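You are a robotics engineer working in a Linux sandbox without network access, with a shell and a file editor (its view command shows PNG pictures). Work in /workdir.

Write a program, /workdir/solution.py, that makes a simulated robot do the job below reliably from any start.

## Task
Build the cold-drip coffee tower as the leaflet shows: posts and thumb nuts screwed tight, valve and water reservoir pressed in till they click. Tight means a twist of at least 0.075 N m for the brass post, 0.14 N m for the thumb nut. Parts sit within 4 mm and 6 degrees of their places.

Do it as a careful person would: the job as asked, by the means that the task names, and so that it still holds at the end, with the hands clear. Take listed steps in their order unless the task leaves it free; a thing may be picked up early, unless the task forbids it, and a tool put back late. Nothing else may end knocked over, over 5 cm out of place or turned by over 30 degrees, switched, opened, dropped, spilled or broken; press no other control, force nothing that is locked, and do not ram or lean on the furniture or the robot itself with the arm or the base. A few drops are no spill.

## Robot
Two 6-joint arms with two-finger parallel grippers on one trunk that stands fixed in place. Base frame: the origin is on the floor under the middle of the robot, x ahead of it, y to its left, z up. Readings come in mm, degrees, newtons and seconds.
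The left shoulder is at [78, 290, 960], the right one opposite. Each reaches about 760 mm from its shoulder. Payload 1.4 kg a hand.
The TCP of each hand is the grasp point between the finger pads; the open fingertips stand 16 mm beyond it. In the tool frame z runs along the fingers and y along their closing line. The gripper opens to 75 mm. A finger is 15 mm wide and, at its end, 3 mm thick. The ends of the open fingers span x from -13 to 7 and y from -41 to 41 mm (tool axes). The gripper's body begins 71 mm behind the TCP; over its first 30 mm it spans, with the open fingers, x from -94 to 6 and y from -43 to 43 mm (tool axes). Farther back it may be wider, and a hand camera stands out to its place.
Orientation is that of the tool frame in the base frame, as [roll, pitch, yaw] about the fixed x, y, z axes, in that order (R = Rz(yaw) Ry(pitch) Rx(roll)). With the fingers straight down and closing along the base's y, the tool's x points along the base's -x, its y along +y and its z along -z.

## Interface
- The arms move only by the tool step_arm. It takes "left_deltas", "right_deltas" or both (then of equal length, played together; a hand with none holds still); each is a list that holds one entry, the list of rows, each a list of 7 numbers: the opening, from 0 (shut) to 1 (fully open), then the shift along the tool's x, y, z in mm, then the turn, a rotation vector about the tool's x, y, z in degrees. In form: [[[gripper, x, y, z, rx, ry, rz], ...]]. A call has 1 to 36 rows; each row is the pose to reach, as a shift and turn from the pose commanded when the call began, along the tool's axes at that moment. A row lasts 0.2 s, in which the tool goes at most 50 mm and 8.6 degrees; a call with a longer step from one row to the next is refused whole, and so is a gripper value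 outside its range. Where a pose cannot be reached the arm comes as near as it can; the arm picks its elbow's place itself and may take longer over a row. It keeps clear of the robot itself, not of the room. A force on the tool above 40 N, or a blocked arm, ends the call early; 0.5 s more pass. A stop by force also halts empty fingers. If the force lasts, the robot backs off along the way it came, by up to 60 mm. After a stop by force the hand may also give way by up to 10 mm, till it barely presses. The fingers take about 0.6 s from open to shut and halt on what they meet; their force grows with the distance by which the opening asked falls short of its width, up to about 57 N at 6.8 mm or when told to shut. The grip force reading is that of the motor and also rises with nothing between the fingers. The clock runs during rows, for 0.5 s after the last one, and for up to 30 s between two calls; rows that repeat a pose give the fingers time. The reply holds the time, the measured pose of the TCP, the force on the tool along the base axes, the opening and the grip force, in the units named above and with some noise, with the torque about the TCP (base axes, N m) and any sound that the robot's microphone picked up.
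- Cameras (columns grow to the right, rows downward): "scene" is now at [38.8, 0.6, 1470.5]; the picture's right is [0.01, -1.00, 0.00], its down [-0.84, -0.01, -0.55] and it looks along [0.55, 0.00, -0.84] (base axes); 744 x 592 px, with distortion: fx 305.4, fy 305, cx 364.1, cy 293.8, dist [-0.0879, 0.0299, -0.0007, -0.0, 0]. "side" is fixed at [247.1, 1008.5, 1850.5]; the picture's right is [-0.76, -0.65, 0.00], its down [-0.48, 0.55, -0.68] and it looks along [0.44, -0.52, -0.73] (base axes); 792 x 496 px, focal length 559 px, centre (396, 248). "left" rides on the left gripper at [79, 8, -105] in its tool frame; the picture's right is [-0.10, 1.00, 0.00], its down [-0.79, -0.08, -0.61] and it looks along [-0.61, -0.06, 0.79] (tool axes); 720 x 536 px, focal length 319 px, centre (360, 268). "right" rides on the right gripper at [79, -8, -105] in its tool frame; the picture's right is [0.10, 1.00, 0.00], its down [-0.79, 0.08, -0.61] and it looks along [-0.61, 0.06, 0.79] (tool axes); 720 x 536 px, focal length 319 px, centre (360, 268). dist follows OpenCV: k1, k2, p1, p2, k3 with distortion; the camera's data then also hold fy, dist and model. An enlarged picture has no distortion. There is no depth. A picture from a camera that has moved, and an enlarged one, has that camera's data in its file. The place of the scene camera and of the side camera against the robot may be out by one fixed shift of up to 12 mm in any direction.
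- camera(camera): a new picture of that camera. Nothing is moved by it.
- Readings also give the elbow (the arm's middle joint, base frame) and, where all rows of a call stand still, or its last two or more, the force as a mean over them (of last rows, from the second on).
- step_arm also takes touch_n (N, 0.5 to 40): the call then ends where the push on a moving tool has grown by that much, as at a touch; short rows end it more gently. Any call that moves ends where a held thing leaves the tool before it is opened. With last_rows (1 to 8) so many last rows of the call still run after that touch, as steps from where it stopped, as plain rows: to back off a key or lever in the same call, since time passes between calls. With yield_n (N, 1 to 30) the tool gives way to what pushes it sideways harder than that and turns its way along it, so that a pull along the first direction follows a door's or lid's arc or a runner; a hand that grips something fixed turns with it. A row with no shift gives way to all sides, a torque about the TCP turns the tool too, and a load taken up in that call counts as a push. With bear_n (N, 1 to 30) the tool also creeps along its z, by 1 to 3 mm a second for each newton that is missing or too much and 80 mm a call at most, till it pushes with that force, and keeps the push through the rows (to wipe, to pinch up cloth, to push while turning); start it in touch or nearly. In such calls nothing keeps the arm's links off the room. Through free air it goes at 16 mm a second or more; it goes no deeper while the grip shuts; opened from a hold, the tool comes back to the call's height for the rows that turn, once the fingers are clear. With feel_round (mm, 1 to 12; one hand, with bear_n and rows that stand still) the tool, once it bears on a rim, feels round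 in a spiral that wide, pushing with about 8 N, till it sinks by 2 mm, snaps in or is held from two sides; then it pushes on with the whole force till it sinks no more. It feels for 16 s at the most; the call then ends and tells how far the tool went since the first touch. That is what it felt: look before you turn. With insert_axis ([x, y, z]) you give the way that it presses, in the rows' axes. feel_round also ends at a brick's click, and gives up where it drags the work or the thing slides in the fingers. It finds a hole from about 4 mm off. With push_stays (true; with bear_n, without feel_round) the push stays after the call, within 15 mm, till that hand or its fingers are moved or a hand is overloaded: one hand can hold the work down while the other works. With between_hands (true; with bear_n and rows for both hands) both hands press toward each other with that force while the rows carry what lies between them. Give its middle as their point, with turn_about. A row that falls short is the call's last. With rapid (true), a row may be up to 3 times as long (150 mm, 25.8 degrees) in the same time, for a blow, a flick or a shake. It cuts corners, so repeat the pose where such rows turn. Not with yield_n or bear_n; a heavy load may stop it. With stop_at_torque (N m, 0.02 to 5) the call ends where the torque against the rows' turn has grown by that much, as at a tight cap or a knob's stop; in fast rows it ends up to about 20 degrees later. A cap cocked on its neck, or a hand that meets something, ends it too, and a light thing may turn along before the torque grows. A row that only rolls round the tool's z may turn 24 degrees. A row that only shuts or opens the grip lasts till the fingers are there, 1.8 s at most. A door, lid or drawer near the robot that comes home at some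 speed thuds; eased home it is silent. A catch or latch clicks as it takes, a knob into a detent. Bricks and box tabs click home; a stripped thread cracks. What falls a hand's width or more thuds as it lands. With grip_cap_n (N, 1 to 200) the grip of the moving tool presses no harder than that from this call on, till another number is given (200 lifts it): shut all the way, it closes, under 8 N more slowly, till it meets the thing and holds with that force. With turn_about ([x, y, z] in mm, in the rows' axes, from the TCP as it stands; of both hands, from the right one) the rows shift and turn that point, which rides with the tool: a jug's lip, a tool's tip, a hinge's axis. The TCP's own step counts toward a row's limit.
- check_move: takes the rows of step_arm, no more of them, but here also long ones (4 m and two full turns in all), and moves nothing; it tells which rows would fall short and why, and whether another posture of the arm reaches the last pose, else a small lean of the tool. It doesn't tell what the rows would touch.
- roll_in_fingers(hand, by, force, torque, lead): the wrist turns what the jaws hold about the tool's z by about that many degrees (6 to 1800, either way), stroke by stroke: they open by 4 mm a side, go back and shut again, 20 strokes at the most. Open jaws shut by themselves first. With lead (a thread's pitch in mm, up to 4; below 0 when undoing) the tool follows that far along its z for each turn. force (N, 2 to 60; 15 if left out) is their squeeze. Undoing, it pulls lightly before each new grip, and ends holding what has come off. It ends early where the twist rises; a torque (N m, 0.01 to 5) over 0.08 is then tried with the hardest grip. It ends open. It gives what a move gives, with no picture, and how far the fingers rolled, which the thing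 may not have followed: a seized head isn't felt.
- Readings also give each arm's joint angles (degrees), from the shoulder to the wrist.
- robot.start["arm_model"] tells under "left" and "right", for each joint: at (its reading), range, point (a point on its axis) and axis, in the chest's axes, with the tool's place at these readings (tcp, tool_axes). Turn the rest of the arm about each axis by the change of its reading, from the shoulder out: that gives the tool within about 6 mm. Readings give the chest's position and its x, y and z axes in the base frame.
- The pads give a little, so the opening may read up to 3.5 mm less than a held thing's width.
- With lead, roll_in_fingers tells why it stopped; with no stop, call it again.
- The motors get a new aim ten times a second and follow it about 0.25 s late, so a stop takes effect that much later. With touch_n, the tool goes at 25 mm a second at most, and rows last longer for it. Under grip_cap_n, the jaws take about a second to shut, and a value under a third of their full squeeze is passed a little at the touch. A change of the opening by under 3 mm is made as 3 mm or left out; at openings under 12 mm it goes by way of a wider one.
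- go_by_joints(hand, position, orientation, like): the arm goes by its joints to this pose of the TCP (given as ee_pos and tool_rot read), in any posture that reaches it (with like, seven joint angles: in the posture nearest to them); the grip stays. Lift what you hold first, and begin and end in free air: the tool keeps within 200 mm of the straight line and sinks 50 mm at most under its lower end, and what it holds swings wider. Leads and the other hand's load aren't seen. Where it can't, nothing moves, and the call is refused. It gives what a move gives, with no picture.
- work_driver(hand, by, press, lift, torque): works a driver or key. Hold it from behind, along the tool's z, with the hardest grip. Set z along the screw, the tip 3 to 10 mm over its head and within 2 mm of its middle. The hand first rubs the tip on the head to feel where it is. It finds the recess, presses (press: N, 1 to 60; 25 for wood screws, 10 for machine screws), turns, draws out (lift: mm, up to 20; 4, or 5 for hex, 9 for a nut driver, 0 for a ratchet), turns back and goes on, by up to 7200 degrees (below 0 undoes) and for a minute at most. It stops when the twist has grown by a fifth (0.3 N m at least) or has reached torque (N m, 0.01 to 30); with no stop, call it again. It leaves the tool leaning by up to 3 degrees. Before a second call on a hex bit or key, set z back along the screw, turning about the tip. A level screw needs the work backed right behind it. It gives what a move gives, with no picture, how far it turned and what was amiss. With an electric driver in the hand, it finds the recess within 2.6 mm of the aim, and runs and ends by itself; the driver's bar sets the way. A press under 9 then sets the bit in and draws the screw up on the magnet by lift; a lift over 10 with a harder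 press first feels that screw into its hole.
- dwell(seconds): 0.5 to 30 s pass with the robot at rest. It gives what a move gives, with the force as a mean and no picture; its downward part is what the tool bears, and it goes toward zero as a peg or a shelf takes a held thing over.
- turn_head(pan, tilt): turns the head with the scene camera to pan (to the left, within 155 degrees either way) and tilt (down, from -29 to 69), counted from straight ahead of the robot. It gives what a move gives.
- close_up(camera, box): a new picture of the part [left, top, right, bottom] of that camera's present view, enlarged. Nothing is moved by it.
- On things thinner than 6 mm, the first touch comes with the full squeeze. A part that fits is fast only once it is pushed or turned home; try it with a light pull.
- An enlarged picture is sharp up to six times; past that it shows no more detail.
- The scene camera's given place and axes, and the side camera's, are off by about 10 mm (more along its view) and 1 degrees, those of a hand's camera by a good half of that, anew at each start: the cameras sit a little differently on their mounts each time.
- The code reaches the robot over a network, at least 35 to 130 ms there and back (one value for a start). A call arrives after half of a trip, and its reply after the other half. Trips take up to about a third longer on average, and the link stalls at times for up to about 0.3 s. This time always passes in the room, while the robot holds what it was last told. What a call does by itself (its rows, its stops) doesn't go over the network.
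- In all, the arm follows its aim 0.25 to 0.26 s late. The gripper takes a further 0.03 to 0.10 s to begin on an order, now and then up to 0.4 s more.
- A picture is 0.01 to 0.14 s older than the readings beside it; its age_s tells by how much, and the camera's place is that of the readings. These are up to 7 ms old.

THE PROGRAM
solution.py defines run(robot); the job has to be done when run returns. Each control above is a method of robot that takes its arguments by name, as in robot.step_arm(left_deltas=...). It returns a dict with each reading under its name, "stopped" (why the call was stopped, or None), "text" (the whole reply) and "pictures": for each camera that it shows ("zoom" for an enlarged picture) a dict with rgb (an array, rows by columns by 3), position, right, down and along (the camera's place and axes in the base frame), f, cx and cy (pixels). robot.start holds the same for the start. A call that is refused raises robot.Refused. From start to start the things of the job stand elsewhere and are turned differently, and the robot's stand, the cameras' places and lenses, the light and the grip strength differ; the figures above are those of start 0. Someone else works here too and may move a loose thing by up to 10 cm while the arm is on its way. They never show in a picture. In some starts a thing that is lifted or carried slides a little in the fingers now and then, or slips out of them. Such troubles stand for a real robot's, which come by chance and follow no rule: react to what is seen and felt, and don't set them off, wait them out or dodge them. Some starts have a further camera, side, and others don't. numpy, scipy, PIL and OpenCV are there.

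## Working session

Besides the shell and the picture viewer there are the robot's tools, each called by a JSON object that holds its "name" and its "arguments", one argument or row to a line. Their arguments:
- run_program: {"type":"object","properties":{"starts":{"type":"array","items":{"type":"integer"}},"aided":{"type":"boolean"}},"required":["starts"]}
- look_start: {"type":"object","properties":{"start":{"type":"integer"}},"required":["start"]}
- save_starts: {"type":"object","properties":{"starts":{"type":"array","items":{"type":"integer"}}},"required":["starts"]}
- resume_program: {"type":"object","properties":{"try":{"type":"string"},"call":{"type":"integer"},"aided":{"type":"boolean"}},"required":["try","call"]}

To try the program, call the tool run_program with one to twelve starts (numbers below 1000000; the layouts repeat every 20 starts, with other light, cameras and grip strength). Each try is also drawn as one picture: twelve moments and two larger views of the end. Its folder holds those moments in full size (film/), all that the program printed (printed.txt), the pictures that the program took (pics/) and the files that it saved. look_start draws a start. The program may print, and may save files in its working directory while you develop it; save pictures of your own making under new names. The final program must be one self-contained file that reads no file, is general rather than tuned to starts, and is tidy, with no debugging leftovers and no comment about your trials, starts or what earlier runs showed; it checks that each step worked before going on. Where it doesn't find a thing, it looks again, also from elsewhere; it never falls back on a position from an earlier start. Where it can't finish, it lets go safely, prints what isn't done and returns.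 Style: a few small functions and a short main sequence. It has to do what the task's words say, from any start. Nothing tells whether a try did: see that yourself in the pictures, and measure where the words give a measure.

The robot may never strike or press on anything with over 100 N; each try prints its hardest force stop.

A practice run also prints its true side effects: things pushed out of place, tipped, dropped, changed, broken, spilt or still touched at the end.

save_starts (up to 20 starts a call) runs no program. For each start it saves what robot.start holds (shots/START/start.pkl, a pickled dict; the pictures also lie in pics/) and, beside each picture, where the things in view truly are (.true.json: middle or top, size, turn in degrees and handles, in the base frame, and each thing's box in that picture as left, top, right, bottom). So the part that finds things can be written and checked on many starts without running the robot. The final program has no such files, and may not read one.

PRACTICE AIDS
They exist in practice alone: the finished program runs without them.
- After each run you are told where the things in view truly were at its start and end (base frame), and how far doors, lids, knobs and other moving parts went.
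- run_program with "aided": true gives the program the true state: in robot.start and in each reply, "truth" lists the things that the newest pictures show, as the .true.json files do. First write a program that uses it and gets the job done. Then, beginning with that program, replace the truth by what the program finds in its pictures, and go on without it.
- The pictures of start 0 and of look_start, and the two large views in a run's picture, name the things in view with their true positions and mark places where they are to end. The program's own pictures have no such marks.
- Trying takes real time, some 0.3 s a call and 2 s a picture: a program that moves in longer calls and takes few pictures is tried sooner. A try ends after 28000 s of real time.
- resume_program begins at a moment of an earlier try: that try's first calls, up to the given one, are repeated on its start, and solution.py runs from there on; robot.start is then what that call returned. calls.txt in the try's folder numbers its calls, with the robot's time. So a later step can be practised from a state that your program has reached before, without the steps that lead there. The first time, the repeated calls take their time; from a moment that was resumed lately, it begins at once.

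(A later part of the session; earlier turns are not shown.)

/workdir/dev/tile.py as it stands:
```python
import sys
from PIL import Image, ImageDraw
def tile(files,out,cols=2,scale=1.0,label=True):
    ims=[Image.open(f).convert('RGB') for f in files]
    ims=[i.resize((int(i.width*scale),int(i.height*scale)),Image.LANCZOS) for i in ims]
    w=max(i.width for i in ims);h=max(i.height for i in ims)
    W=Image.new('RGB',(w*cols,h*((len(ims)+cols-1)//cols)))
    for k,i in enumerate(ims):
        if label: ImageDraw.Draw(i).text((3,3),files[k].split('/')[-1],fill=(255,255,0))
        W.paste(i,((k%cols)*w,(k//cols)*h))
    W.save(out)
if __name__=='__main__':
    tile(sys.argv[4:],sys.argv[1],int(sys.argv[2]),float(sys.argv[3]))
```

```bash
cd /workdir; cat dev/src/80_fastening.py dev/src/25_parts.py
```

```text
# ---------------------------------------------------------------- screwing and pressing

Sweep = collections.namedtuple("Sweep", "score arm grip headings")
HOLD_SPOTS = [(0, 0), (30, 40), (55, 35), (84, 35)]  # held down near its middle, the base turns least easily
PITCH, SINKING = 1.0, np.array([0.2, 0.2, 3, 0.1, 0.1, 0])  # the threads' pitch; how a part on one may have moved
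PULSE = np.array([0.3, 0.55, 0.8, 1, 1, 1, 1, 0.7, 0.4, 0.15, 0])  # a push, row by row


def find_hold(cell, arm, x, y):
    """A pose in which the shut fingertips touch the base that far from its middle, with the hand over to its own side."""
    choices = []
    spots = apply(cell.base.world, list(itertools.product({-x, x}, {-y, y}, [BASE_TOP])))
    for spot, heading, (dip, roll) in itertools.product(spots, range(-90, 91, 15), POKES):
        T = tool_pose(spot, heading, dip, roll) @ shift(-FINGERTIP)
        postures = [arm.posture_for(shift(0, 0, z) @ T, 4) for z in (8, 30)]
        choices.append((strain(postures) + abs(roll) / 15 - arm.side * (T[1, 3] + apply(T, WRIST_IN_TOOL)[1]) / 20, T, postures))
    for cost, T, postures in sorted(choices, key=first):
        if cost < np.inf and cell.clearance(arm, postures, 0, arm.partner.bodies, 13).min() > 4:
            return T


def find_sweep(cell, arm, part):
    """The best grip for turning a standing part, for its leverage and the length of its stroke, and the headings it passes."""
    def score(count):
        return 50 * np.log(count - 1) + 4 * grip.width - grip.cost if count > 5 else 0

    best, headings = Sweep(0, arm, None, []), np.arange(150, -151, -6)
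    for grip in grips(part.name):
        postures = [arm.posture_for(pose(rot("z", h), part.world[:3, 3]) @ grip.tool, 6) for h in headings]
        free = np.array([q is not None and abs(q[4] - 90) < 68 and q[2] > 38 for q in postures])
        if score(free.sum()) > best.score:
            free[free] = cell.clearance(arm, list(itertools.compress(postures, free)), open_gap(grip), (), 12) > 2.5
            run = max((list(run) for ok, run in itertools.groupby(range(len(free)), free.__getitem__) if ok), key=len, default=[])
            best = max(best, Sweep(score(len(run)), arm, grip, headings[run]), key=first)
    return best


def plan_screwing(cell, part):
    """The best Sweep of one hand, and the pose in which the other holds the base down meanwhile."""
    plans = []
    for helper, (x, y) in itertools.product(cell.arms, HOLD_SPOTS):
        hold = find_hold(cell, helper, x, y)
        if hold is not None:
            with posed(helper, helper.posture_for(hold), 0):
                sweep = find_sweep(cell, helper.partner, part)
            plans += [(sweep.score - 0.6 * x, sweep, hold)] if sweep.score else []
    if not plans:
        raise Trouble(f"no room to turn the {part.name}")
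    return max(plans, key=first)[1:]


def path_round(sweep, part):
    """The postures in which the hand passes round the part's axis, clockwise."""
    path = [sweep.arm.posture_for(pose(rot("z", h), part.world[:3, 3]) @ sweep.grip.tool, -1) for h in sweep.headings]
    if any(q is None for q in path):
        raise Trouble(f"the {sweep.arm.name} arm cannot turn the {part.name}")
    return path


def hold_down(cell, arm, hold):
    """Presses the base onto the table with the shut fingertips."""
    arm.spread(0)
    cell.travel(arm, arm.posture_for(shift(0, 0, 30) @ hold))
    sight(cell, arm, cell.base, NUDGED)
    arm.glide(shift(0, 0, 5) @ hold, 10, free=True)
    arm.glide(hold, 4)
    arm.send([arm.posture] * 6, push=12)


def way_in(cell, sweep, part):
    """Poses of the tool that lead from free air to the part, and round it to the middle of the sweep."""
    middle = np.median(sweep.headings)
    tools = [pose(rot("z", h), part.world[:3, 3]) @ sweep.grip.tool for h in sorted(sweep.headings, key=lambda h: abs(h - middle))]
    for tool, rise in itertools.product(tools, (0, 0.7, -0.4)):
        outside = shift(45 * unit(rise * UP - tool[:3, 2])) @ tool
        if cell.room(sweep.arm, [outside, blend(outside, tool, 0.6)], [part]) > 5:
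            return outside, tool, tools[0]
    raise Trouble(f"no way in to the {part.name}")


def take_hold(cell, sweep, part, way):
    """Puts the open fingers round the part and tries the stroke, to learn the arm's errors along it."""
    arm, middle = sweep.arm, len(sweep.headings) // 2
    cell.travel(arm, arm.posture_for(way[0]))
    sight(cell, arm, part, SINKING)
    for T, pace in zip(way[1:], (12, 60)):
        arm.glide(T, pace, free=True)
    for leg in (np.s_[middle::-1], np.s_[:middle + 1], np.s_[middle:]):
        arm.follow(path_round(sweep, part)[leg], 60, free=True)
        with contextlib.suppress(Trouble):
            sight(cell, arm, part, SINKING / 4)
            arm.learn()


def stroke(sweep, part, shut):
    """Ends the stroke under way, swings back open, and turns on till the wrist is straight; returns the twist felt there."""
    arm, path = sweep.arm, path_round(sweep, part)
    here, straight = span(path - arm.posture).argmin(), max(3, np.abs(np.array(path)[:, 4] - 90).argmin())
    legs = [(eased(arm.side, path[here:] + path[-1:], 70), arm.opening),
            (path[-1:] + eased(arm.side, path[::-1], 100), open_gap(sweep.grip)),
            (path[:1] + eased(arm.side, path[:straight + 1], 70), shut)]
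    postures, openings = zip(*[(q, opening) for leg, opening in legs for q in leg])
    for k in range(0, len(postures), 36):
        arm.send(postures[k:k + 36], 0, openings[k:k + 36])
    return arm.twist


def tighten(cell, sweep, part):
    """Strokes till the twist has risen by what is asked, or two turns past the thread's length; returns that twist, if it rose."""
    arm, width, asked, twists = sweep.arm, sweep.grip.width, TIGHT[part.name], [0.0]
    while len(twists) < (SEATS[part.name].rest / PITCH + 2) * 360 / np.ptp(sweep.headings) + 2:
        shut = max(width - 4.3 - sum(twist > 0.1 for twist in twists), 0) if part.name == "nut" else 0
        twists.append(stroke(sweep, part, shut))
        if arm.gap < width - 2.4:
            raise Trouble(f"the fingers have come off the {part.name}")
        if max(min(twists[-2:]), twists[-1] - 0.1) > np.clip(np.median(twists), 0.02, 0.04) + asked:
            return twists[-1]
        if len(twists) % 7 == 0:
            arm.spread(open_gap(sweep.grip))
            glance(cell, arm, part, SINKING)
            arm.spread(shut)


def start_thread(cell, reach, x):
    """Gives the held part a short turn under a light push, so that its thread catches; returns the turned Reach."""
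    arm, axis = reach.arm, reach.arm.held.world[:3, 3]
    for angle in range(-30, 0, 5):
        R = rot("z", angle)
        if cell.room(arm, [about(axis, R) @ shift(share * reach.away) @ arm.hand.world for share in (0, 0.5, 1)], [arm.held]) > 3:
            arm.send([arm.posture] * 2, 3)
            arm.send([arm.posture_for(about(axis, rot("z", a)) @ arm.hand.world, -5) for a in np.linspace(0, angle, 8)], 3)
            arm.send([arm.posture] * 2)
            sight(cell, arm, arm.held, HELD, axis)
            if off_seat(cell, arm.held, x)[0] > 2.5:
                raise Trouble(f"the thread of the {arm.held.name} does not catch")
            return reach._replace(away=R @ reach.away)
    return reach


def screw(cell, part, x):
    """Screws a part down stroke by stroke, till the fingers slip on it at more than the twist asked for."""
    stand_back(cell)
    sweep, hold = plan_screwing(cell, part)
    arm, helper = sweep.arm, sweep.arm.partner
    hold_down(cell, helper, hold)
    arm.spread(open_gap(sweep.grip))
    way = way_in(cell, sweep, part)
    take_hold(cell, sweep, part, way)
    felt = tighten(cell, sweep, part)
    arm.spread(open_gap(sweep.grip))
    for T, pace in zip(way[::-1], (60, 60, 15)):
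        arm.glide(T, pace)
    helper.send([helper.posture] * 5)
    helper.glide(shift(0, 0, 30) @ helper.hand.world, 10)
    height, rest = SEATS[part.name][:2]
    part.T = shift(x, 0, BASE_TOP + height + rest / 2)
    sight(cell, arm, part, SINKING, part.world[:3, 3] + 20 * UP)
    if off_seat(cell, part, x)[1] > (0.6 * rest if felt else 1):
        raise Trouble(f"the {part.name} has not gone down its thread")
    if not felt and part.name == "nut":
        raise Trouble("the nut is not tight yet")
    part.T = shift(x, 0, BASE_TOP + height)
    print(f"The {part.name} is screwed down" + (f", with a twist of {felt:.2f} N m." if felt else " as far as it goes."))


def press_home(cell, reach, x):
    """Presses the held part straight down, each time harder, till it is heard to snap in; then lets go."""
    arm, part = reach.arm, reach.arm.held
    arm.grip(200)
    for push in (4, 14, 19, 23, 27, 31):
        if "snap" not in arm.heard:
            sight(cell, arm, part, HELD)
            goal = shift(0, 0, off_seat(cell, part, x)[1] / 2) @ seat_of(cell, part, x) @ inv(part.T)
            arm.glide(goal, 6)
            with contextlib.suppress(Trouble):
                arm.send([arm.posture_for(goal, -1)] * len(PULSE), push * PULSE)
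    release(reach)
    part.T = seat_of(cell, part, x)
    if "snap" not in arm.heard:
        raise Trouble(f"the {part.name} has not snapped in")
    part.attach(cell.base)


# ---------------------------------------------------------------- the parts

POST_SPAN = 75.0
BASE_TOP, BLOCK_TOP = 20.0, 24.0


def shelf(half_width, disc, hole, eye):
    a, r = np.degrees(np.arcsin(half_width / disc)), 9
    half = np.vstack([arc(90 - r, r - half_width, r, -90, 0), arc(90 - r, half_width - r, r, 0, 90),
                      arc(0, 0, disc, a, 180 - a)])
    holes = [arc(0, 0, hole), arc(POST_SPAN, 0, eye), arc(-POST_SPAN, 0, eye)]
    return [Slab([np.vstack([half, -half])] + holes, 0, 12)]


STUD = [(0, 0), (2.9, 0), (2.9, 10), (2.1, 11), (0, 11)]
SHAPES = {
    "base": [Slab([rectangle(-94.8, 94.8, -49.7, 49.7)], 6, BASE_TOP - 0.3),
             Lathe(rectangle(33.2, 37.7, 0, 5.8), shift(0, 0, BASE_TOP)),
             Lathe(STUD, shift(POST_SPAN, 0, BASE_TOP)), Lathe(STUD, shift(-POST_SPAN, 0, BASE_TOP)),
             Slab([rectangle(-93, 93, -48, 48)], 0, 9)],
    "block": [Slab([rectangle(-110, 110, -65, 65), arc(-70, 25, 8.5), arc(-75, -40, 7.1)], 0, BLOCK_TOP),
              *(Lathe(rectangle(0, 2.6, 0, 10), shift(x, 35, BLOCK_TOP)) for x in (20, 85))],
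    "wide shelf": shelf(15, 36, 18.2, 6.2),
    "narrow shelf": shelf(15, 28, 7.2, 3.7),
    "post": [Lathe([(0, 0), (7.9, 0), (7.9, 90), (5.5, 90), (5.5, 204.5), (2.9, 206.3), (2.9, 223), (2.1, 224), (0, 224)])],
    "flask": [Lathe([(0, 0), (29.5, 0), (32, 4), (32, 36), (18.7, 59), (19.5, 59), (19.5, 66), (18.7, 66), (22, 75),
                     (19.5, 75), (16.5, 66), (0, 40)])],
    "chamber": [Lathe([(0, 0), (16, 0), (17.5, 1.5), (17.5, 16), (26, 16), (26, 66), (23, 66), (23, 19), (0, 19)])],
    "filter": [Lathe([(0, 0), (21.5, 0), (21.5, 4), (2.8, 4), (2.8, 24), (5.5, 24), (5.5, 38), (0, 38)])],
    "spreader": [Lathe([(0, 0), (21.6, 0), (21.6, 7), (27, 7), (27, 19), (23.4, 19), (23.4, 9), (0, 9)])],
    "nut": [Lathe([(0, 0), (10.9, 0), (10.9, 17.6), (7.2, 23.1), (0, 23.1)], crease=60)],
    "valve": [Lathe([(0, 0), (1.8, 0), (6.5, 8.5), (6.5, 22), (15.8, 22), (15.8, 48), (9.5, 48), (8.2, 46), (8.2, 30), (0, 30)])],
    "reservoir": [Lathe([(0, 0), (7, 0), (7, 15), (16, 15), (29, 29), (29, 85), (26, 85), (26, 32), (0, 20)])],
    "cover": [Lathe([(0, 0), (25, 0), (25, 7), (30, 7), (30, 12), (8, 12), (8, 27), (6, 29), (0, 29)])],
}
LONG = ("post", "wide shelf", "narrow shelf")
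WEIGHTS = {"post": 1.0, "flask": 0.8, "reservoir": 0.6}
TINTS = {"base": (-22, 19, 3), "block": (32, 12, 7), "wide shelf": (5, 34, 26), "narrow shelf": (-14, 21, 5), "post": (0, 23, 36),
         "flask": (7, 2, -8), "chamber": (-9, 19, 19), "filter": (26, 9, -15), "spreader": (20, 10, -6), "nut": (-30, 12, -3),
         "valve": (9, 18, 37), "reservoir": (19, 2, -24), "cover": (-26, 19, 6)}  # Lab colours, less the table's
PEGS = {"post": [(20, 35, BLOCK_TOP), (85, 35, BLOCK_TOP)], "nut": [(10, -40, BLOCK_TOP), (75, -40, BLOCK_TOP)],
        "valve": [(-75, -40, 2)], "reservoir": [(-70, 25, 9)]}  # where the block has room for parts
STOCK = [Lathe(SHAPES[name][0].loops[0], shift(peg), 60) for name in ("post", "nut") for peg in PEGS[name]]

# The furniture, measured from the front left corner of the table top: x into the table, y to the left.
TABLE_EDGES = [Wire([(300, 0, 0), (0, 0, 0), (0, -548.5, 0), (300, -849, 0)]), Wire([(0, 0, -26), (0, -548.5, -26), (300, -849, -26)])]
SHEET, BRACE = pose(rot("y", -60.5), (-93, 0, 0)), [(-94, 0), (84, 0), (24, 213)]
FURNITURE = {
    "table": [Hull([(x, y, z) for x, y in ((0, 0), (0, -549), (594, -1145), (1160, -1145), (1160, 0)) for z in (0, -25)])],
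    "counter": [Hull(cuboid(27, 1200, 0, 600, 148, 180)), Hull(cuboid(60, 1200, 12, 600, -300, 150)),
                Hull(cuboid(400, 900, 55, 550, 180, 420)), Hull(cuboid(65, 130, 150, 285, 180, 355))],
    "leaflet": [Slab([rectangle(0, 303, -210, 210)], 0, 2, SHEET), Slab([rectangle(-94, 93, -210, 210)], 0, 2),
                Hull(apply(SHEET, cuboid(10, 295, -205, 205, -13, 0)))]
    + [Slab([BRACE], y - 1, y + 1, pose(rot("x", 90))) for y in (-126, 126)],
}
LEAFLETS = [shift(495, -217, 0), pose(rot("z", 180), (495, -665, 0))]  # where to look for them


# ---------------------------------------------------------------- the robot's shape

def finger(side):
    """One finger, with its inner face at y = 0. A section is its z, least and greatest x, and thickness."""
    sections = [(15.5, -7.5, 6.8, 3), (-15, -30, 7, 8), (-37, -47, 7, 18), (-50, -93, 7, 24), (-78, -93, 7, 26)]
    return [Hull([p for z, x0, x1, thick in pair for p in cuboid(x0, x1, 0, side * thick, z, z)])
            for pair in zip(sections, sections[1:])]


FINGER_OUTLINE = np.array([(-45.3, 0.7, -40.1), (-33.5, 1.1, -19.4), (-16.7, 0, -0.1), (-4, 0, 14), (5.9, 0.2, 14.7),
                           (6.7, 2.7, 14.6), (6.8, 7.5, -12.7), (7.1, 16.5, -34.8), (7.4, 23, -51.2)])
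FINGERS, FINGERTIP = [finger(1), finger(-1)], np.array([6.0, 0, 15])
PALM = [Hull(cuboid(-94, 6, -43, 43, -101, -71)),
        Balls([(x, 0, -118, 13) for x in (0, 20, 40, 60)] + [(87, y, -116, 19) for y in (-7, 7)] + [(-92, 0, -96, 22)])]
LINKS = [[Balls([(0, 0, -45, 50), (20, 0, 0, 52)])],
         [Balls([(0, 0, z, 44) for z in range(44, 264, 44)])],
         [Balls([(0, 0, 0, 52)] + [(x, 0, 60, 40) for x in range(45, 245, 40)])],
         [Balls([(0, 0, 0, 47), (40, 0, 60, 40), (74, 0, 50, 36), (74, 0, 72, 42)])],
         [Balls([(x, 0, 0, 37) for x in (-15, 15, 45)])]]
TRUNK = [Hull(cuboid(-90, 165, -400, 400, 840, 895)), Hull(cuboid(-100, -20, -40, 40, 890, 1500)),
         Hull(cuboid(-100, 70, -70, 70, 1400, 1520))]
```

```bash
cd /workdir/dev; R=../runs/039_start122; python3 tile.py /tmp/a.png 3 0.7 $R/v0193r0.jpg $R/v0193s1.jpg $R/v0193l2.jpg $R/v0206r0.jpg $R/v0206s1.jpg $R/v0206l2.jpg; python3 tile.py /tmp/b.png 2 0.5 $R/v0220s0.jpg $R/v0225l0.jpg; grep -n "" $R/odd.txt | head -20 | cut -c1-400
```

```text
1:1 step_arm time_s: 2.8
2:1 step_arm left_ee_pos: [203.4, 547.7, 1296.8]
3:1 step_arm left_tool_rot: [-179.9, 71.7, -119.7]
4:1 step_arm left_wrist_force: [1.0, 0.0, 0.3]
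5:1 step_arm left_ft_torque: [-0.02, -0.01, -0.01]
6:1 step_arm left_finger_gap: 75.1
7:1 step_arm left_finger_force: 0.0
8:1 step_arm left_joint angles: [-59.6, -20.6, 0.0, 69.4, 59.5, 90.5, 0.2]
9:1 step_arm left_elbow: [23.1, 236.9, 1207.2]
10:1 step_arm right_ee_pos: [266.2, -61.3, 986.9]
11:1 step_arm right_tool_rot: [179.8, 0.2, -179.8]
12:1 step_arm right_wrist_force: [0.1, -0.6, -1.0]
13:1 step_arm right_ft_torque: [0.01, 0.01, 0.0]
14:1 step_arm right_finger_gap: 75.1
15:1 step_arm right_finger_force: 0.0
16:1 step_arm right_joint angles: [43.7, 16.1, 0.0, 84.6, 79.1, 90.0, 43.5]
17:1 step_arm right_elbow: [126.9, -235.9, 1213.9]
18:1 step_arm left joints allow a turn about the tool's z of: [120.0, -120.0]
19:1 step_arm chest position: [0.1, -0.0, 960.0]
20:1 step_arm chest axes: [[1.0, 0.0, 0.0], [0.0, 1.0, 0.0], [0.0, 0.0, 1.0]]
```

View /tmp/a.png

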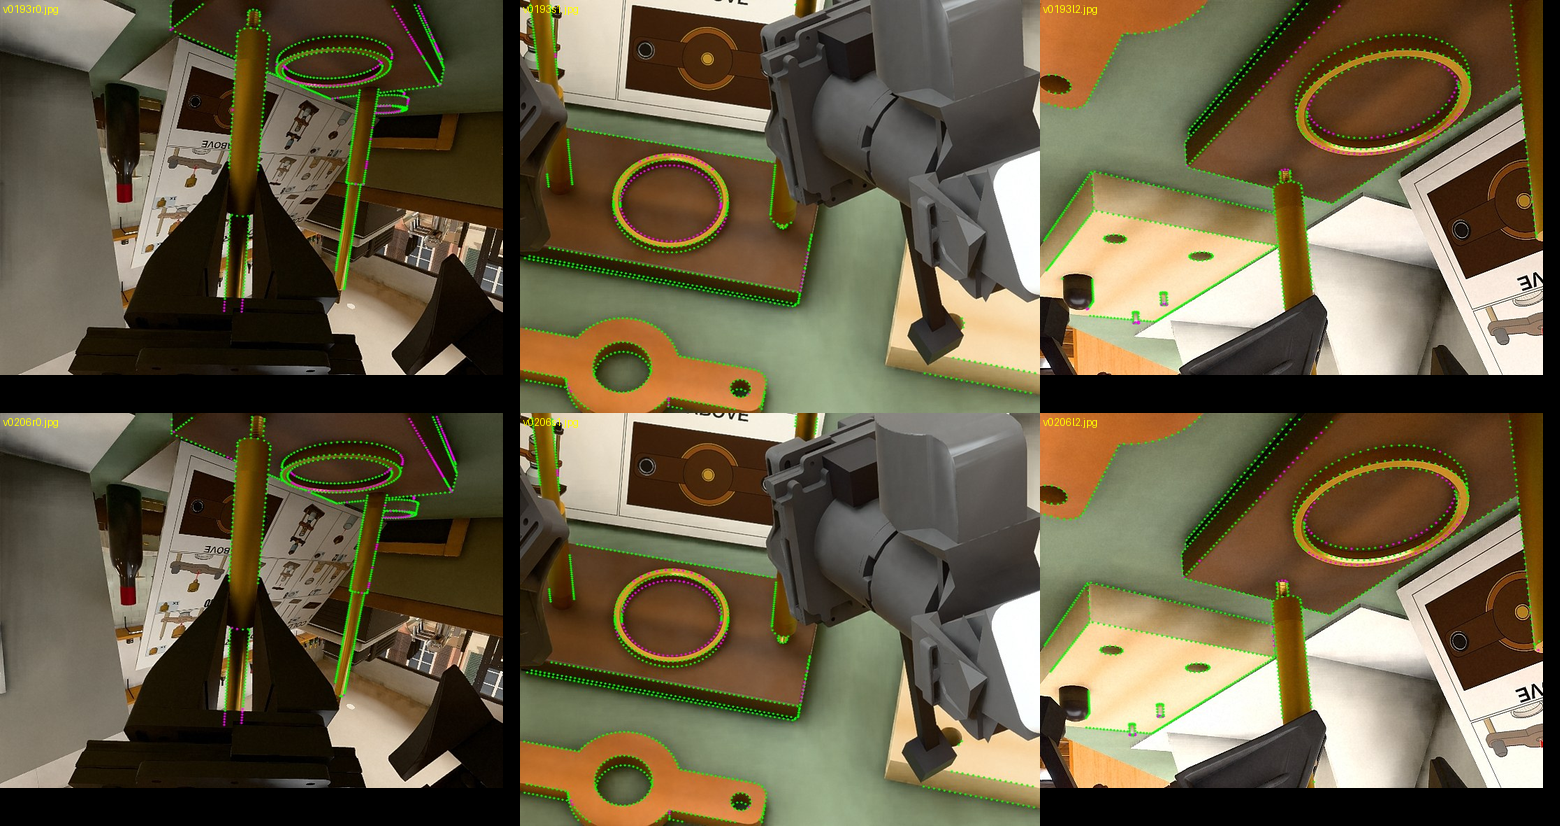

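View /tmp/b.png

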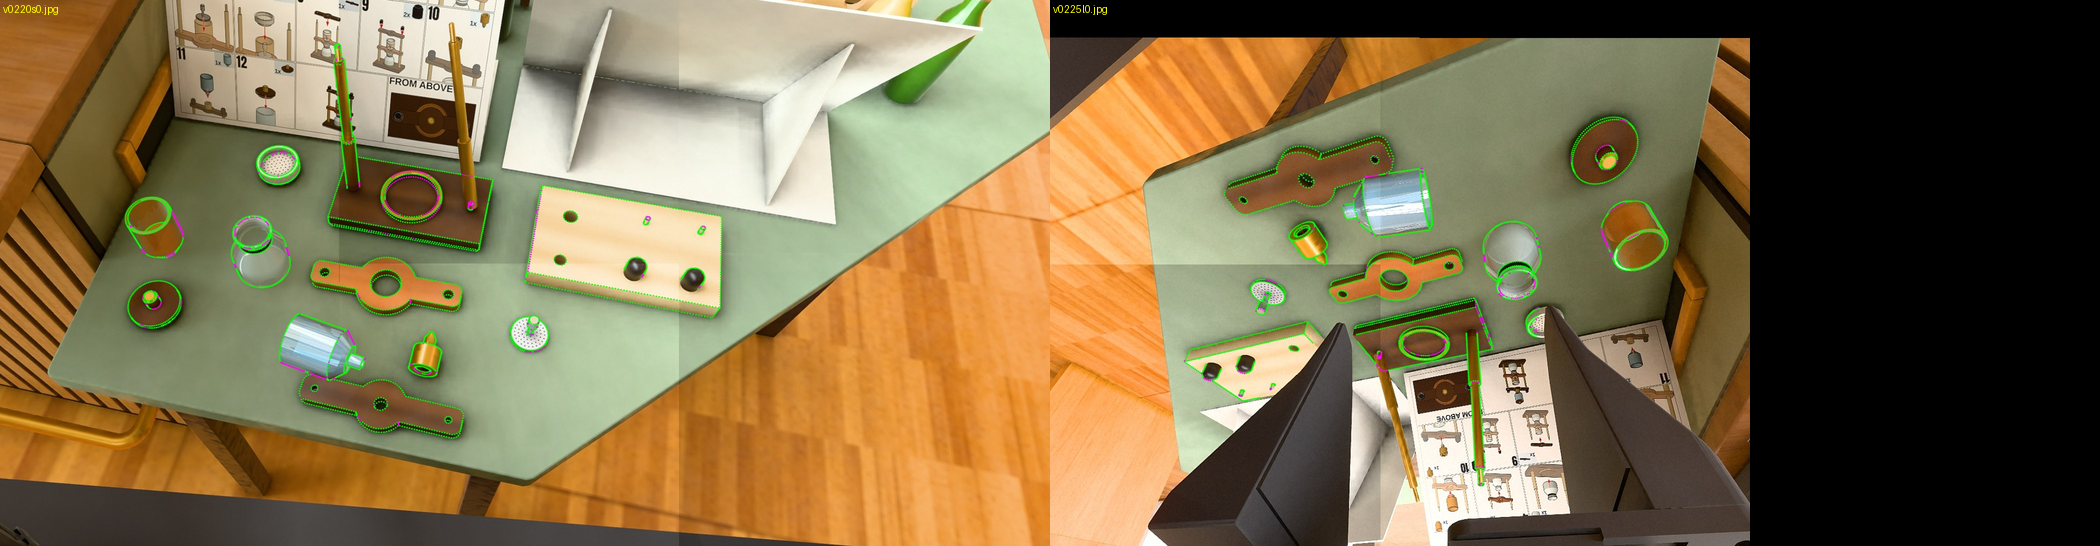

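```bash
cd /workdir; cat dev/src/60_survey.py
```

```text
# ---------------------------------------------------------------- finding things

SEEN = 0.52  # the share of its edges that a part shows at least when it is there


def leeway(body, tumbled=False):
    """How far (mm and degrees) a body may be from a guessed pose; unless it has tumbled, it keeps to the table."""
    stands = body.T[2, 2] > 0.99 and body.name not in CLICKS
    return [8, 8, 8, 10, 10, 10] if tumbled else [8, 8, 0.05, 0.02, 0.02, 6] if stands else [8, 8, 0.3, 1, 1, 10]


def level_head(view, bodies, reach, rises=(0,)):
    """Corrects the scene camera's height and tilt, so that bodies of known size and height fit its view."""
    movers, trials = [view.camera] + bodies, []
    starts, pixels = [body.T for body in movers], [view.project(body.middle) for body in bodies]
    for rise in rises:
        view.camera.T = shift(0, 0, rise) @ starts[0]
        for body, body.T, pixel in zip(bodies, starts[1:], pixels):
            body.T = shift(view.point_at(pixel, body.middle[2]) - body.middle) @ body.T
        unknowns = [Unknown(body, [60, 60, *leeway(body)[2:]], body.middle) for body in bodies]
        matches = fit(itertools.product([view], bodies), unknowns + [Unknown(view.camera, [0, 0, 15, 0.5, 0.5, 0])], bodies, reach)
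        trials.append((agreement(matches), [body.T for body in movers]))
    score, poses = max(trials, key=first)
    for body, T in zip(movers, poses):
        body.T = T
    return score


def find_table(view):
    """The table's rim, from where its green top ends in a picture as seen from above."""
    step, best = 4, (-np.inf, None)
    x, y = np.mgrid[-340:1300:step, -1100:1100:step]
    redness = np.clip(lookup(view.lab, *view.project(np.dstack([x, y, TABLE + 0 * x])).transpose(2, 0, 1))[..., 1], -8, 8)
    rim = TABLE_EDGES[0].edges(None, 2 * step)
    for yaw in np.arange(-60, 60, 1.5):
        T, template = pose(rot("z", yaw)) @ shift(0, 350, 0), np.zeros((240, 320), np.float32)
        for outside in range(-14, 15, step):
            cells = apply(T, rim[:, :3] + outside * np.cross(rim[:, 3:], UP))[:, :2] / step + (120.5, 160.5)
            np.add.at(template, tuple(cells.astype(int).clip(0, (239, 319)).T), np.sign(outside))
        _, score, _, (column, row) = cv2.minMaxLoc(cv2.matchTemplate(redness, template, cv2.TM_CCORR))
        best = max(best, (score, shift(x[row + 120, 0], y[0, column + 160], TABLE) @ T), key=first)
    return Body("table", TABLE_EDGES, best[1])


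def refine(views, body, poses, others, reach, tumbled=False):
    """Fits a body from each of the poses; yields each Match while the body is in the pose that it led to."""
    for body.T in poses:
        yield fit(itertools.product(views, [body]), [Unknown(body, leeway(body, tumbled), body.middle)], others, reach)[body]


def jiggled(part, size, tumbled):
    """Poses near the part's own."""
    moves = DICE.normal(0, size, (10, 6)) * (1, 1, tumbled, tumbled, tumbled, 1)
    return [shift(move[:3]) @ about(part.middle, turn(move[3:])) @ part.T for move in moves]


def furnish(cell, view, rises):
    """Finds the table, and with it the counter and the two leaflets."""
    table = find_table(view)
    leaflets = [Body("leaflet", FURNITURE["leaflet"], table.T @ place) for place in LEAFLETS]
    if rises:
        level_head(view, [table, leaflets[1]], 24, rises)
    for body in [table] + leaflets:
        poses = [body.T @ shift(x, 0, 0) for x in range(-24, 25, 8)]
        body.T = max(((m.share, body.T) for m in refine([view], body, poses, cell.parts, 10)), key=first)[1]
    cell.furniture[1:] = [Body(name, FURNITURE[name], table.T) for name in ("table", "counter")] + leaflets


def table_spots(cell):
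    return apply(cell.furniture[1].T, [(x, y, 0) for x in range(25, 480, 90) for y in range(-45, -570 - x, -90)])


@functools.cache
def restings(name):
    """The poses in which a part can rest on a table: those in which it stands firmly upright, and all others."""
    if name not in PINCHES:
        return [pose(rot("z", yaw)) for yaw in range(-180, 180 if name == "block" else 0, 5)], []
    profile, poses = SHAPES[name][0].loops[0], []
    hull = ConvexHull(np.vstack([profile, profile * (-1, 1)]))
    for ends, (outward, upward, offset) in zip(hull.points[hull.simplices], hull.equations):
        if outward > -1e-6 and upward > -0.99 and length(ends[0] - ends[1]) > 14:
            T = pose(rot("y", np.degrees(np.arctan2(outward, -upward))), -offset * UP)
            T = shift(-apply(T, SHAPES[name][0].box.mean(0)) * (1, 1, 0)) @ T
            poses += [pose(rot("z", yaw)) @ T for yaw in range(0, 360, 360 if upward > 0.99 else 4 if name == "post" else 15)]
    return ([], poses + [np.eye(4)]) if name in (*CLICKS, "post") else ([np.eye(4)], poses)


def likeness(view, part, spots):
    """How like the part's own, from 0 to 1, the colour is where the view should show it; the spots show the table's."""
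    colour = view.colour(0.85 * part.skin()[::3, :3] + 0.15 * part.middle) - view.colour(spots)
    tints = np.outer(np.linspace(0.7, 1.2, 6), TINTS[part.name])
    return 1 / (1 + (max(length((colour - tints) * (0.3, 1.3, 1)).min() - 8, 0) / 15) ** 2)


def guesses(cell, view, part, spots, poses, each):
    """The likeliest places of the part in these poses: so many for each of the spots, within 55 mm of it."""
    found, table = [], table_spots(cell)
    for spot in spots[view.shows(spots, -50)]:
        here = []
        for T in poses:
            part.T = shift(spot) @ T
            outline = Outline(view, part, [])
            if len(outline) > 30:
                scores, level = outline.votes(55 * view.scale(spot))
                _, score, _, best = cv2.minMaxLoc(scores)
                pixel = view.project(part.middle) + level * (np.array(best) - len(scores) // 2)
                part.T = shift(view.point_at(pixel, part.middle[2]) - part.middle) @ part.T
                here.append((score * likeness(view, part, table), part.T))
        found += heapq.nlargest(each, here, first)
    return [T for _, T in heapq.nlargest(30, found, first)]


def is_possible(cell, part):
    """Whether the part is over the table, rests on something, and is not inside anything."""
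    others, points = [body for body in cell.movables if part not in body.chain()], part.skin()[:, :3]
    twins = [other for other in others if other.name == part.name and length(part.middle - other.middle) < 12]
    depths, below = (-np.min([other.distance(points - z * UP, 60) for other in others + cell.furniture], 0) for z in (0, 4))
    return (cell.furniture[1].distance(np.array([[*part.middle[:2], TABLE - 5]]))[0] < 5 and below.max() > -3
            and depths.max() < 4 and np.mean(depths > 2) < 0.1 and not twins)


def rate(cell, views, part, poses, tumbled):
    """Fits the part from each of the poses; yields the score and the pose of each fit that is possible."""
    others = cell.movables + cell.furniture[2:]
    for match in refine(views, part, poses, others, 4, tumbled):
        if match.points > 40 and match.share > 0.2 and is_possible(cell, part):
            shown, whole = (np.array([len(Outline(view, part, hiding)) for view in views]) for hiding in (others, []))
            clear = shown / (whole + 10)
            tint = max(likeness(view, part, table_spots(cell)) for view in itertools.compress(views, clear >= 0.7 * clear.max()))
            yield match.share * tint * min(2 * shown.sum() / max(whole.sum(), 1), 1), part.T


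def settle(cell, views, part, poses, best, tumbled=False):
    """Fits the part from the poses, and from near the most promising ones; returns the best score and pose so far."""
    for found in heapq.nlargest(4, rate(cell, views, part, poses, tumbled), first):
        for size in (6, 3, 2) if max(best[0], found[0]) < cell.sure else ():
            found = max([found, *rate(cell, views, part, jiggled(part.at(found[1]), size, tumbled), tumbled)], key=first)
        best = max(best, found, key=first)
    part.T = best[1]
    return best


def search(cell, views, part, poses, best):
    """Looks for the part in these poses on the table, the block and the base, and then more closely round the likeliest place."""
    tops = [apply(body.T, [(x, 0, top) for x in (-60, 0, 60)]) for body, top in ((cell.block, BLOCK_TOP), (cell.base, BASE_TOP))
            if body in cell.parts and cell.attempt]
    spots = np.vstack([table_spots(cell), *tops])
    for each in (5, 30):
        if best[0] < cell.sure:
            best = settle(cell, views, part, [T for view in views for T in guesses(cell, view, part, spots, poses, each)], best)
            spots = np.array([[*part.middle[:2], TABLE]]) if best[0] else spots[:0]
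    return best


def triangulated(view, views, part):
    """Of the poses that look like the part's own in one view, that which suits the other views best, and how well."""
    start, middle, trials = part.T, part.middle, []
    ray = unit(view.camera.world[:3, 3] - middle)
    hinge = unit(np.cross(ray, start[:3, 2 if part.name in PINCHES else 0]))
    for rise, tilt in itertools.product(range(-40, 260, 12), range(-15, 16, 5) if part.name in LONG else [0]):
        part.T = shift(rise * ray) @ about(middle, turn(tilt * hinge)) @ start
        outlines = [Outline(other, part, []) for other in views]
        trials.append((sum(o.votes(6 * np.median(o.scale))[0].max() for o in outlines if len(o) > 30) - rise / 1000, part.T))
    return max(trials, key=first)


def search_anyhow(cell, view, views, part, best):
    """Looks for the part at any height and tilt, round the places where one of the views shows something like it."""
    likely = guesses(cell, view, part, table_spots(cell), sum(restings(part.name), []), 1)[:5]
    spots = np.reshape([part.at(T).middle for T in likely], (-1, 3))
    attitudes = [pose(rot("z", yaw) @ rot("y", tilt)) @ shift(-part.solids[0].box.mean(0))
                 for tilt in range(0, 181, 18) for yaw in range(0, 360, 4 if part.name in LONG else 18)]
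    found = [triangulated(view, views, part) for _ in refine([view], part, guesses(cell, view, part, spots, attitudes, 4), [], 4, True)]
    return settle(cell, views, part, [T for _, T in heapq.nlargest(10, found, first)], best, True)


def locate(cell, views, part, enough=SEEN):
    """Looks for a missing part: where it was, on the block, in the tower, and then all over the table."""
    places = [] if part.T is None else [part.T]
    places += [cell.block.T @ shift(peg) for peg in PEGS.get(part.name, []) if cell.block in cell.parts]
    places += [cell.base.T @ shift(x, 0, BASE_TOP + sum(SEATS[name][:2]))
               for name, x in STEPS if name == part.name and cell.base in cell.parts]
    best = settle(cell, views, part, places, (0, part.T))
    for poses in restings(part.name) if best[0] < SEEN or cell.attempt else ():
        best = search(cell, views, part, poses, best)
    for view in views if views[1:] else ():
        best = search_anyhow(cell, view, views, part, best) if best[0] < cell.sure else best
    if best[0] > enough:
        cell.missing.remove(part)
        cell.parts.append(part)
        for view in views:
            view.erase(part)
    return best[0]


def survey(cell, view):
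    """Finds the furniture and the parts in a panorama, and corrects the scene camera by them."""
    furnish(cell, view, range(-30, 31, 10))
    locate(cell, [view], cell.base, 0.3)
    level_head(view, cell.parts or cell.furniture[3:], 4, range(-24, 25, 6))
    with supposing(cell.block, solids=SHAPES["block"] + STOCK):
        locate(cell, [view], cell.block)
    for part in list(cell.missing):
        locate(cell, [view], part)
    level_head(view, cell.parts or cell.furniture[3:], 4)
    furnish(cell, view, ())


def overview(cell, arm):
    """A view of the table from a hand's camera, which stays valid after the arm has gone again."""
    aims = apply(cell.furniture[1].T, DICE.normal((220, -330 + 110 * arm.side, 0), (40, 40, 0), (8, 3)))
    tools = (tool_pose(aim, bearing(aim - arm_root(arm.side)), dip) @ shift(-CAMERA_IN_TOOL - distance * unit([-0.4, 0, 1]))
             for aim in aims for distance in (480, 420, 360) for dip in range(75, 30, -10))
    postures = (arm.posture_for(T, 6) for T in tools)
    cell.travel(arm, next((q for q in postures if q is not None and cell.clearance(arm, [q], 75)[0] > 30), None))
    view = cell.panorama(arm.camera, table_spots(cell))
    cell.refit([view], {}, 3, 10)
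    view.camera, *view.blinds = (body.at(body.world) for body in [arm.camera] + arm.fingers)
    cell.park(arm)
    return view


def find_missing(cell, views, enough):
    for view, part in itertools.product(views, cell.parts if cell.missing else ()):
        view.erase(part)
    for part in list(cell.missing):
        locate(cell, views, part, enough)


def review(cell):
    """Checks that the loose parts are still where they were, and looks for those that are not, also from the hands."""
    views = [cell.panorama(cell.head, table_spots(cell))]
    loose = [part for part in cell.parts if part.parent is None]
    matches = cell.refit(views, {part: NUDGED for part in loose}, reach=4)
    for part in loose:
        if part is cell.doubted or matches[part].points > 40 and matches[part].share < 0.42:
            cell.lose(part)
    find_missing(cell, views, cell.sure)
    for arm in cell.arms:
        with contextlib.suppress(NoWay):
            views += [overview(cell, arm)] if cell.missing and not arm.held else []
    find_missing(cell, views, cell.strictness)
```

```bash
cd /workdir/dev; cat case.py t68.py; cat exp7.py; cat src/45_cell.py
```

```text
from lab import *
import lab,glob
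lab.note=lambda *a:None;Cell.refit=lab._refit;tower.locate=lab._locate
def case(tag):
    s,n=tag.split(':');d=sorted(glob.glob(f'/workdir/runs/*_start{s}/views{n}.pkl'))[-1]
    cell=restore(None,d.replace('views','case'));D=pickle.load(open(d,'rb'));V=[]
    for png,f,c,T,bl in D['views']:
        v=View(dict(rgb=cv2.imdecode(png,1),f=f,cx=c[0]+.5,cy=c[1]+.5),Body('still',T=T));v.blinds=[Body('finger',s,T) for s,T in zip(FINGERS,bl)];V.append(v)
    cell.missing=[Body(n,SHAPES[n],T) for n,T in D['miss']]
    return cell,V,D['truth']
def crop(v,cell,p,bodies,r=70,size=300):
    im=overlay(v,bodies,cell.parts+cell.furniture[2:],1);u=v.project(p);h=int(r*v.scale(p))
    return cv2.resize(cv2.getRectSubPix(im,(2*h,2*h),tuple(map(float,u))),(size,size))
if __name__=='__main__':
    ims=[]
    for tag in sys.argv[1:]:
        cell,V,tr=case(tag);v=V[0];P=v.project(table_spots(cell));a,b=np.maximum(P.min(0)-60,0).astype(int),(P.max(0)+60).astype(int)
        im=cv2.resize(v.rgb[a[1]:b[1],a[0]:b[0],::-1],(640,420),interpolation=cv2.INTER_AREA);cv2.putText(im,tag,(5,20),0,.7,(0,0,255),2);ims.append(im)
    while len(ims)%3: ims.append(0*im)
    cv2.imwrite('/tmp/a.jpg',np.vstack([np.hstack(ims[k:k+3]) for k in range(0,len(ims),3)]))
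from case import *
for tag in sys.argv[1:]:
    tag,*att=tag.split('@');cell,V,tr=case(tag);cell.attempt=int(att[0]) if att else 1
    for v,p in itertools.product(V,cell.parts): v.erase(p)
    for b in list(cell.missing):
        t=time.process_time();s=locate(cell,V,b,.3)
        print(tag,b.name,len(V),'%.2f %.0fs'%(s,time.process_time()-t),b.T is not None and f'{b.middle.round()} {angle_between(b.T[:3,2],UP):.0f}','true',[(t['centre'],t['tilt']) for t in tr if NAME.get(t['name'])==b.name],flush=True)
"""practice only: the whole job, with parts let fall on their way and seat checks made to fail once"""
from exp3 import *
import exp3
rng=np.random.default_rng(START);DROP=[];FAIL=[]
PLAN={122:((4,11),(5,)),124:((2,10),(0,)),129:((1,6),(8,)),130:((3,12),(6,)),133:((5,10),(12,)),136:((7,11),(3,)),137:((6,9),(4,)),139:((0,12),(2,))}
_send=Arm.send
def send(a,Q,push=0.,openings=None):
    if DROP and a.held and any(f.name=='travel' for f in traceback.extract_stack()):
        k=min(DROP.pop(),len(Q)-1);Q=Q[:k+2]
        _send(a,Q,push,[0]*k+[min(a.gap+14,75)]*2);a.step([a.row()]*3);raise Trouble('dropped')
    return _send(a,Q,push,openings)
Arm.send=send
_check=tower.check_seat
def check_seat(*a):
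    if FAIL: FAIL.pop();raise Trouble('faked')
    return _check(*a)
tower.check_seat=check_seat
_find=tower.find_missing
def find_missing(cell,views,enough):
    miss=list(cell.missing)
    if not miss: return
    with contextlib.redirect_stdout(None): save(cell,f'case{N[0]}')
    pickle.dump(dict(miss=[(b.name,b.T) for b in miss],truth=TRUTH[:],views=[(cv2.imencode('.png',v.rgb)[1],v.f,v.centre,v.camera.world,[b.T for b in v.blinds]) for v in views]),open(f'views{N[0]}.pkl','wb'))
    t=time.process_time();S=[]
    def loc(*a): S.append(lab._locate(*a))
    tower.locate=loc;_find(cell,views,enough)
    for b,s in zip(miss,S):
        tr=[t for t in TRUTH if NAME.get(t['name'])==b.name]
        note('FIND',b.name,len(views),'%.2f %.0fs'%(s,time.process_time()-t),b in cell.parts and f'{b.middle.round()} {angle_between(b.T[:3,2],UP):.0f}','true',[(t['centre'],t['tilt']) for t in tr])
tower.find_missing=find_missing;TRUTH=[];tower.locate=lab._locate
_pan=Cell.panorama
def pan(cell,camera,pts):
    if camera is cell.head: cell.view(cell.head);TRUTH[:]=cell.robot.truth or []
    return _pan(cell,camera,pts)
Cell.panorama=pan
def do_step(cell,name,x):
    k=STEPS.index((name,x));note('STEP',k,name);d,f=PLAN[START]
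    DROP[:]=[int(rng.integers(1,5))]*(k in d);FAIL[:]=[1]*(k in f);n=N[0]
    try:
        with contextlib.redirect_stdout(None): save(cell,f'step{k}');exp3._do(cell,name,x)
    finally:
        if cell.attempt: print(f'{name[:3]}@{n}:{cell.attempt}',end=' ')
tower.do_step=do_step
# ---------------------------------------------------------------- the work cell

PARKED = np.array([-60.0, -20, 70, 60, 90, 0])
TILE = np.array([700, 546])  # the pixels that each enlarged picture adds to a panorama
CALIBRATION_POSES = [(340, 0, 65, 0), (340, -30, 50, 35), (290, -10, 80, -25), (350, 35, 60, 25), (400, 40, 40, -30),
                     (470, 0, 40, 0)]  # distance from the shoulder, heading, dip and roll


class Router:
    """Finds a path of postures that keeps room mm clear, or near its ends about as much as they have themselves."""

    def __init__(self, arm, goal, room, clearance):
        self.arm, self.room, self.clearance, self.ends = arm, room, clearance, np.array([arm.posture, goal])
        at_ends = clearance(self.ends)
        if at_ends[1] < -2:
            raise NoWay(f"no room for the {arm.name} arm")
        self.least = np.clip(1, at_ends - 5, at_ends - 0.7)

    def is_free(self, a, b):
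        for path in (densely([a, b], step) for step in (100, 14)):
            wanted = (self.least + 0.06 * span(path[:, None] - self.ends)).min(1)
            if (self.clearance(path) < np.minimum(wanted, self.room)).any():
                return False
        return True

    def stray(self, q):
        """A random posture near this one, more likely up and back."""
        T, size = forward(self.arm.side, q), DICE.choice((15, 40, 100))
        move = DICE.random(3) @ [UP, -T[:3, 2], 0.6 * DICE.normal(size=3)]
        return inverse(self.arm.side, pose(turn(DICE.normal(0, DICE.random() * size / 4, 3)) @ T[:3, :3], T[:3, 3] + size * move))

    def shorten(self, path):
        leap = next(k for k in range(len(path) - 1, 0, -1) if k == 1 or self.is_free(path[0], path[k]))
        return [path[0], *(self.shorten(path[leap:]) if leap < len(path) - 1 else path[-1:])]

    def find(self, slack):
        """Grows branches from both ends till two can be joined; bit by bit, it allows slack mm less room at the start."""
        if self.is_free(*self.ends):
            return self.ends
        trees = [[[q]] for q in self.ends]
        for side in (0, 1) * 600:
            self.least[0] -= slack / 1200
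            branch = trees[side][int(len(trees[side]) * DICE.random() ** 0.7)]
            q = self.stray(branch[-1])
            if self.arm.margin(q) > min(5, self.arm.margin(branch[-1])) and self.is_free(branch[-1], q):
                trees[side].append(branch + [q])
                other = max(trees[1 - side], key=lambda other: len(other) * DICE.random())
                if self.is_free(q, other[-1]):
                    return self.shorten((branch + [q] + other[::-1])[::1 - 2 * side])
        raise NoWay(f"no free way for the {self.arm.name} arm")


class Cell:
    """The robot and all that is known to be round it."""

    def __init__(self, robot):
        self.robot = robot
        self.arms = [Arm(robot, "left", 1), Arm(robot, "right", -1)]
        self.arms[0].partner, self.arms[1].partner = self.arms[::-1]
        self.head = Body("scene", T=given_pose(robot.start["pictures"]["scene"]))
        self.furniture = [Body("trunk", TRUNK, np.eye(4))]
        self.missing, self.parts = [Body(name, SHAPES[name]) for name in SHAPES for _ in PEGS.get(name, "1")], []
        self.base, self.block = self.missing[:2]
        self.attempt, self.doubted = 0, None  # how often the present step has gone wrong; a part that a hand has missed

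    def named(self, name):
        return [part for part in self.parts if part.name == name]

    def lose(self, part):
        self.parts.remove(part)
        self.missing.append(part)
        part.T, part.parent = None if part.parent else part.T, None

    @property
    def strictness(self):
        """A part that shows less than this share of its edges counts as moved."""
        return 0.45 - 0.018 * self.attempt

    @property
    def sure(self):
        """The search for a part ends at a place where it shows this share of its edges."""
        return min(0.64 + 0.07 * self.attempt, 0.9)

    @property
    def movables(self):
        return self.parts + self.arms[0].bodies + self.arms[1].bodies

    def enlarged(self, camera, slope, spread):
        """An enlarged picture round a ray of the camera; slope and spread (upward) are tangents of angles."""
        lens = self.robot.start["pictures"][camera.name]
        size, (k1, k2), r2 = np.array(lens["rgb"].shape[1::-1]), lens.get("dist", (0, 0))[:2], slope @ slope
        half = size * np.clip(lens["f"] * spread / size[1], 1 / 12, 1 / 2.2)
        centre = np.clip([lens["cx"], lens["cy"]] + lens["f"] * slope * (1 + k1 * r2 + k2 * r2 ** 2), half, size - half)
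        box = [int(x) for x in np.r_[centre - half, centre + half]]
        return self.robot.close_up(camera=camera.name, box=box)["pictures"]["zoom"]

    def view(self, camera, point=None, radius=0):
        """A new picture; if a point is given, an enlarged one of what lies within the radius of it."""
        if point is None:
            return View(self.robot.camera(camera=camera.name)["pictures"][camera.name], camera)
        P = apply(inv(camera.world), point)
        depth = max(P[2], 1)
        return View(self.enlarged(camera, P[:2] / depth, radius * length(P) / depth ** 2), camera)

    def panorama(self, camera, points):
        """A view of all the points, put together from enlarged pictures."""
        P, f = apply(inv(camera.world), points), 1400 if camera is self.head else 750
        pixels = f * np.clip(P[:, :2] / np.maximum(P[:, 2:], 1), (-0.85, -0.65), (0.85, 0.65))
        counts = np.ceil((np.ptp(pixels, axis=0) + 0.15 * f) / TILE).astype(int)
        size = counts * TILE
        corner, rgb = (pixels.min(0) + pixels.max(0) - size) / 2, np.zeros((*size[::-1], 3), np.uint8)
        for index in np.ndindex(*counts):
            tile = self.enlarged(camera, (corner + np.add(index, 0.5) * TILE) / f, 0.53 * TILE[1] / f)
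            k = f / tile["f"]
            warp = np.c_[k * np.eye(2), -corner - 0.5 - k * (np.array([tile["cx"], tile["cy"]]) - 0.5)]
            cv2.warpAffine(np.ascontiguousarray(tile["rgb"], np.uint8), warp, size, rgb, borderMode=cv2.BORDER_TRANSPARENT)
        return View({"rgb": rgb, "f": f, "cx": -corner[0], "cy": -corner[1]}, camera)

    def refit(self, views, freedoms, doubt=1.5, reach=6.0):
        """Fits the cameras, which may be off by doubt mm, and the bodies that are given a freedom, to the views."""
        unknowns = [Unknown(body, spread, apply(body.T @ inv(body.world), body.middle)) for body, spread in freedoms.items()]
        cameras = [view.camera for view in views]
        for arm in self.arms:
            if arm.camera in cameras:
                arm.frame.T = arm.root
                unknowns.append(Unknown(arm.frame, [doubt] * 3 + [doubt / 5] * 3, arm.hand.world[:3, 3]))
        if self.head in cameras:
            unknowns.append(Unknown(self.head, [0.1] * 3 + [0.02] * 3))
        return fit(itertools.product(views, self.parts), unknowns, self.movables, reach)

    def look(self, arm, point):
        """Views of the point from the arm's own camera, and from the others that face it."""
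        views = [self.view(arm.camera), self.view(self.head, point, 130)]
        helper = arm.partner.camera
        if angle_between(apply(inv(helper.world), point), UP) < 42:
            views.append(self.view(helper, point, 95))
        return views

    def clearance(self, arm, postures, gap, ignore=(), caution=3):
        """For each posture, the least distance of the arm and its load from anything else."""
        load = [arm.held] if arm.held and arm.held not in ignore else []
        probes, own = [], []
        for q in postures:
            arm.show(q, gap)
            tip = np.vstack([arm.hand.skin(caution)] + [body.skin() for body in arm.fingers + load])
            own.append(min((link.distance(tip[::5, :3], 100) - tip[::5, 3]).min() for link in arm.links[:2]))
            probes.append(np.vstack([tip] + [link.skin(caution + 3) for link in arm.links[1:]]))
        arm.show(arm.posture, arm.gap)
        rows = np.vstack(probes)
        others = [b for b in self.furniture + self.movables if b not in arm.bodies + load and b not in ignore]
        distance = np.min([body.distance(rows[:, :3], 120) for body in others], 0) - rows[:, 3]
        return np.minimum(distance.reshape(len(probes), -1).min(1), own)

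    def room(self, arm, poses, ignore=()):
        """The least clearance of the arm in these poses of its tool; minus infinity if it does not reach them."""
        way = [arm.posture_for(T) for T in poses]
        return -np.inf if any(q is None for q in way) else self.clearance(arm, way, arm.gap, ignore).min()

    def travel(self, arm, goal, room=20.0):
        """Moves to a posture round all that is in the way, and the more slowly the nearer it passes."""
        if goal is None:
            raise NoWay(f"the {arm.name} arm cannot reach that far")
        clearance = functools.partial(self.clearance, arm, gap=max(arm.gap, arm.opening))
        path = densely(Router(arm, goal, room, clearance).find(self.attempt), 20)[1:]
        arm.follow(path, np.clip(2.5 * clearance(path), 12, 28 if arm.held else 75), free=True)

    def park(self, arm):
        if length(arm.posture - PARKED) > 5:
            self.travel(arm, PARKED)

    def calibrate(self, arm):
        """Learns the arm's errors from pictures of the parts, taken in several postures."""
        ahead, doubt = unit((np.mean([part.middle for part in self.parts], 0) - arm_root(arm.side)) * [1, 1, 0]), 15.0
        for distance, heading, dip, roll in CALIBRATION_POSES:
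            T = tool_pose(arm_root(arm.side) + distance * ahead, bearing(ahead) + heading * arm.side, dip, roll * arm.side)
            postures = (arm.posture_for(shift(0, 0, z) @ T, 8) for z in range(-50, 200, 25))
            q = next((q for q in postures if q is not None and self.clearance(arm, [q], 75)[0] > 25 + 2 * doubt), None)
            if q is not None:
                self.travel(arm, q, 20 + 2 * doubt)
                if agreement(self.refit([self.view(arm.camera)], {}, doubt, 3 * doubt)) > 0.45:
                    arm.learn()
                    doubt = max(doubt / 3, 2.5)
                arm.frame.T = arm.root
        if len(arm.samples) < 3:
            raise Trouble(f"the {arm.name} hand's camera does not recognise the parts")

    def fit_mount(self, arm):
        """Finds where the camera sits on its hand, from the outline of the fingers at two openings."""
        sightings = []
        for opening in (20, 75):
            arm.spread(opening)
            outlines = [Body("outline", [Wire(FINGER_OUTLINE * [1, side, 1])], shift(0, side * arm.gap / 2, 0), arm.hand) for side in (1, -1)]
            sightings += itertools.product([self.view(arm.camera)], outlines)
        fit(sightings, [Unknown(arm.camera, [8, 8, 8, 0.5, 0.5, 0.5])], [], 25)
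```

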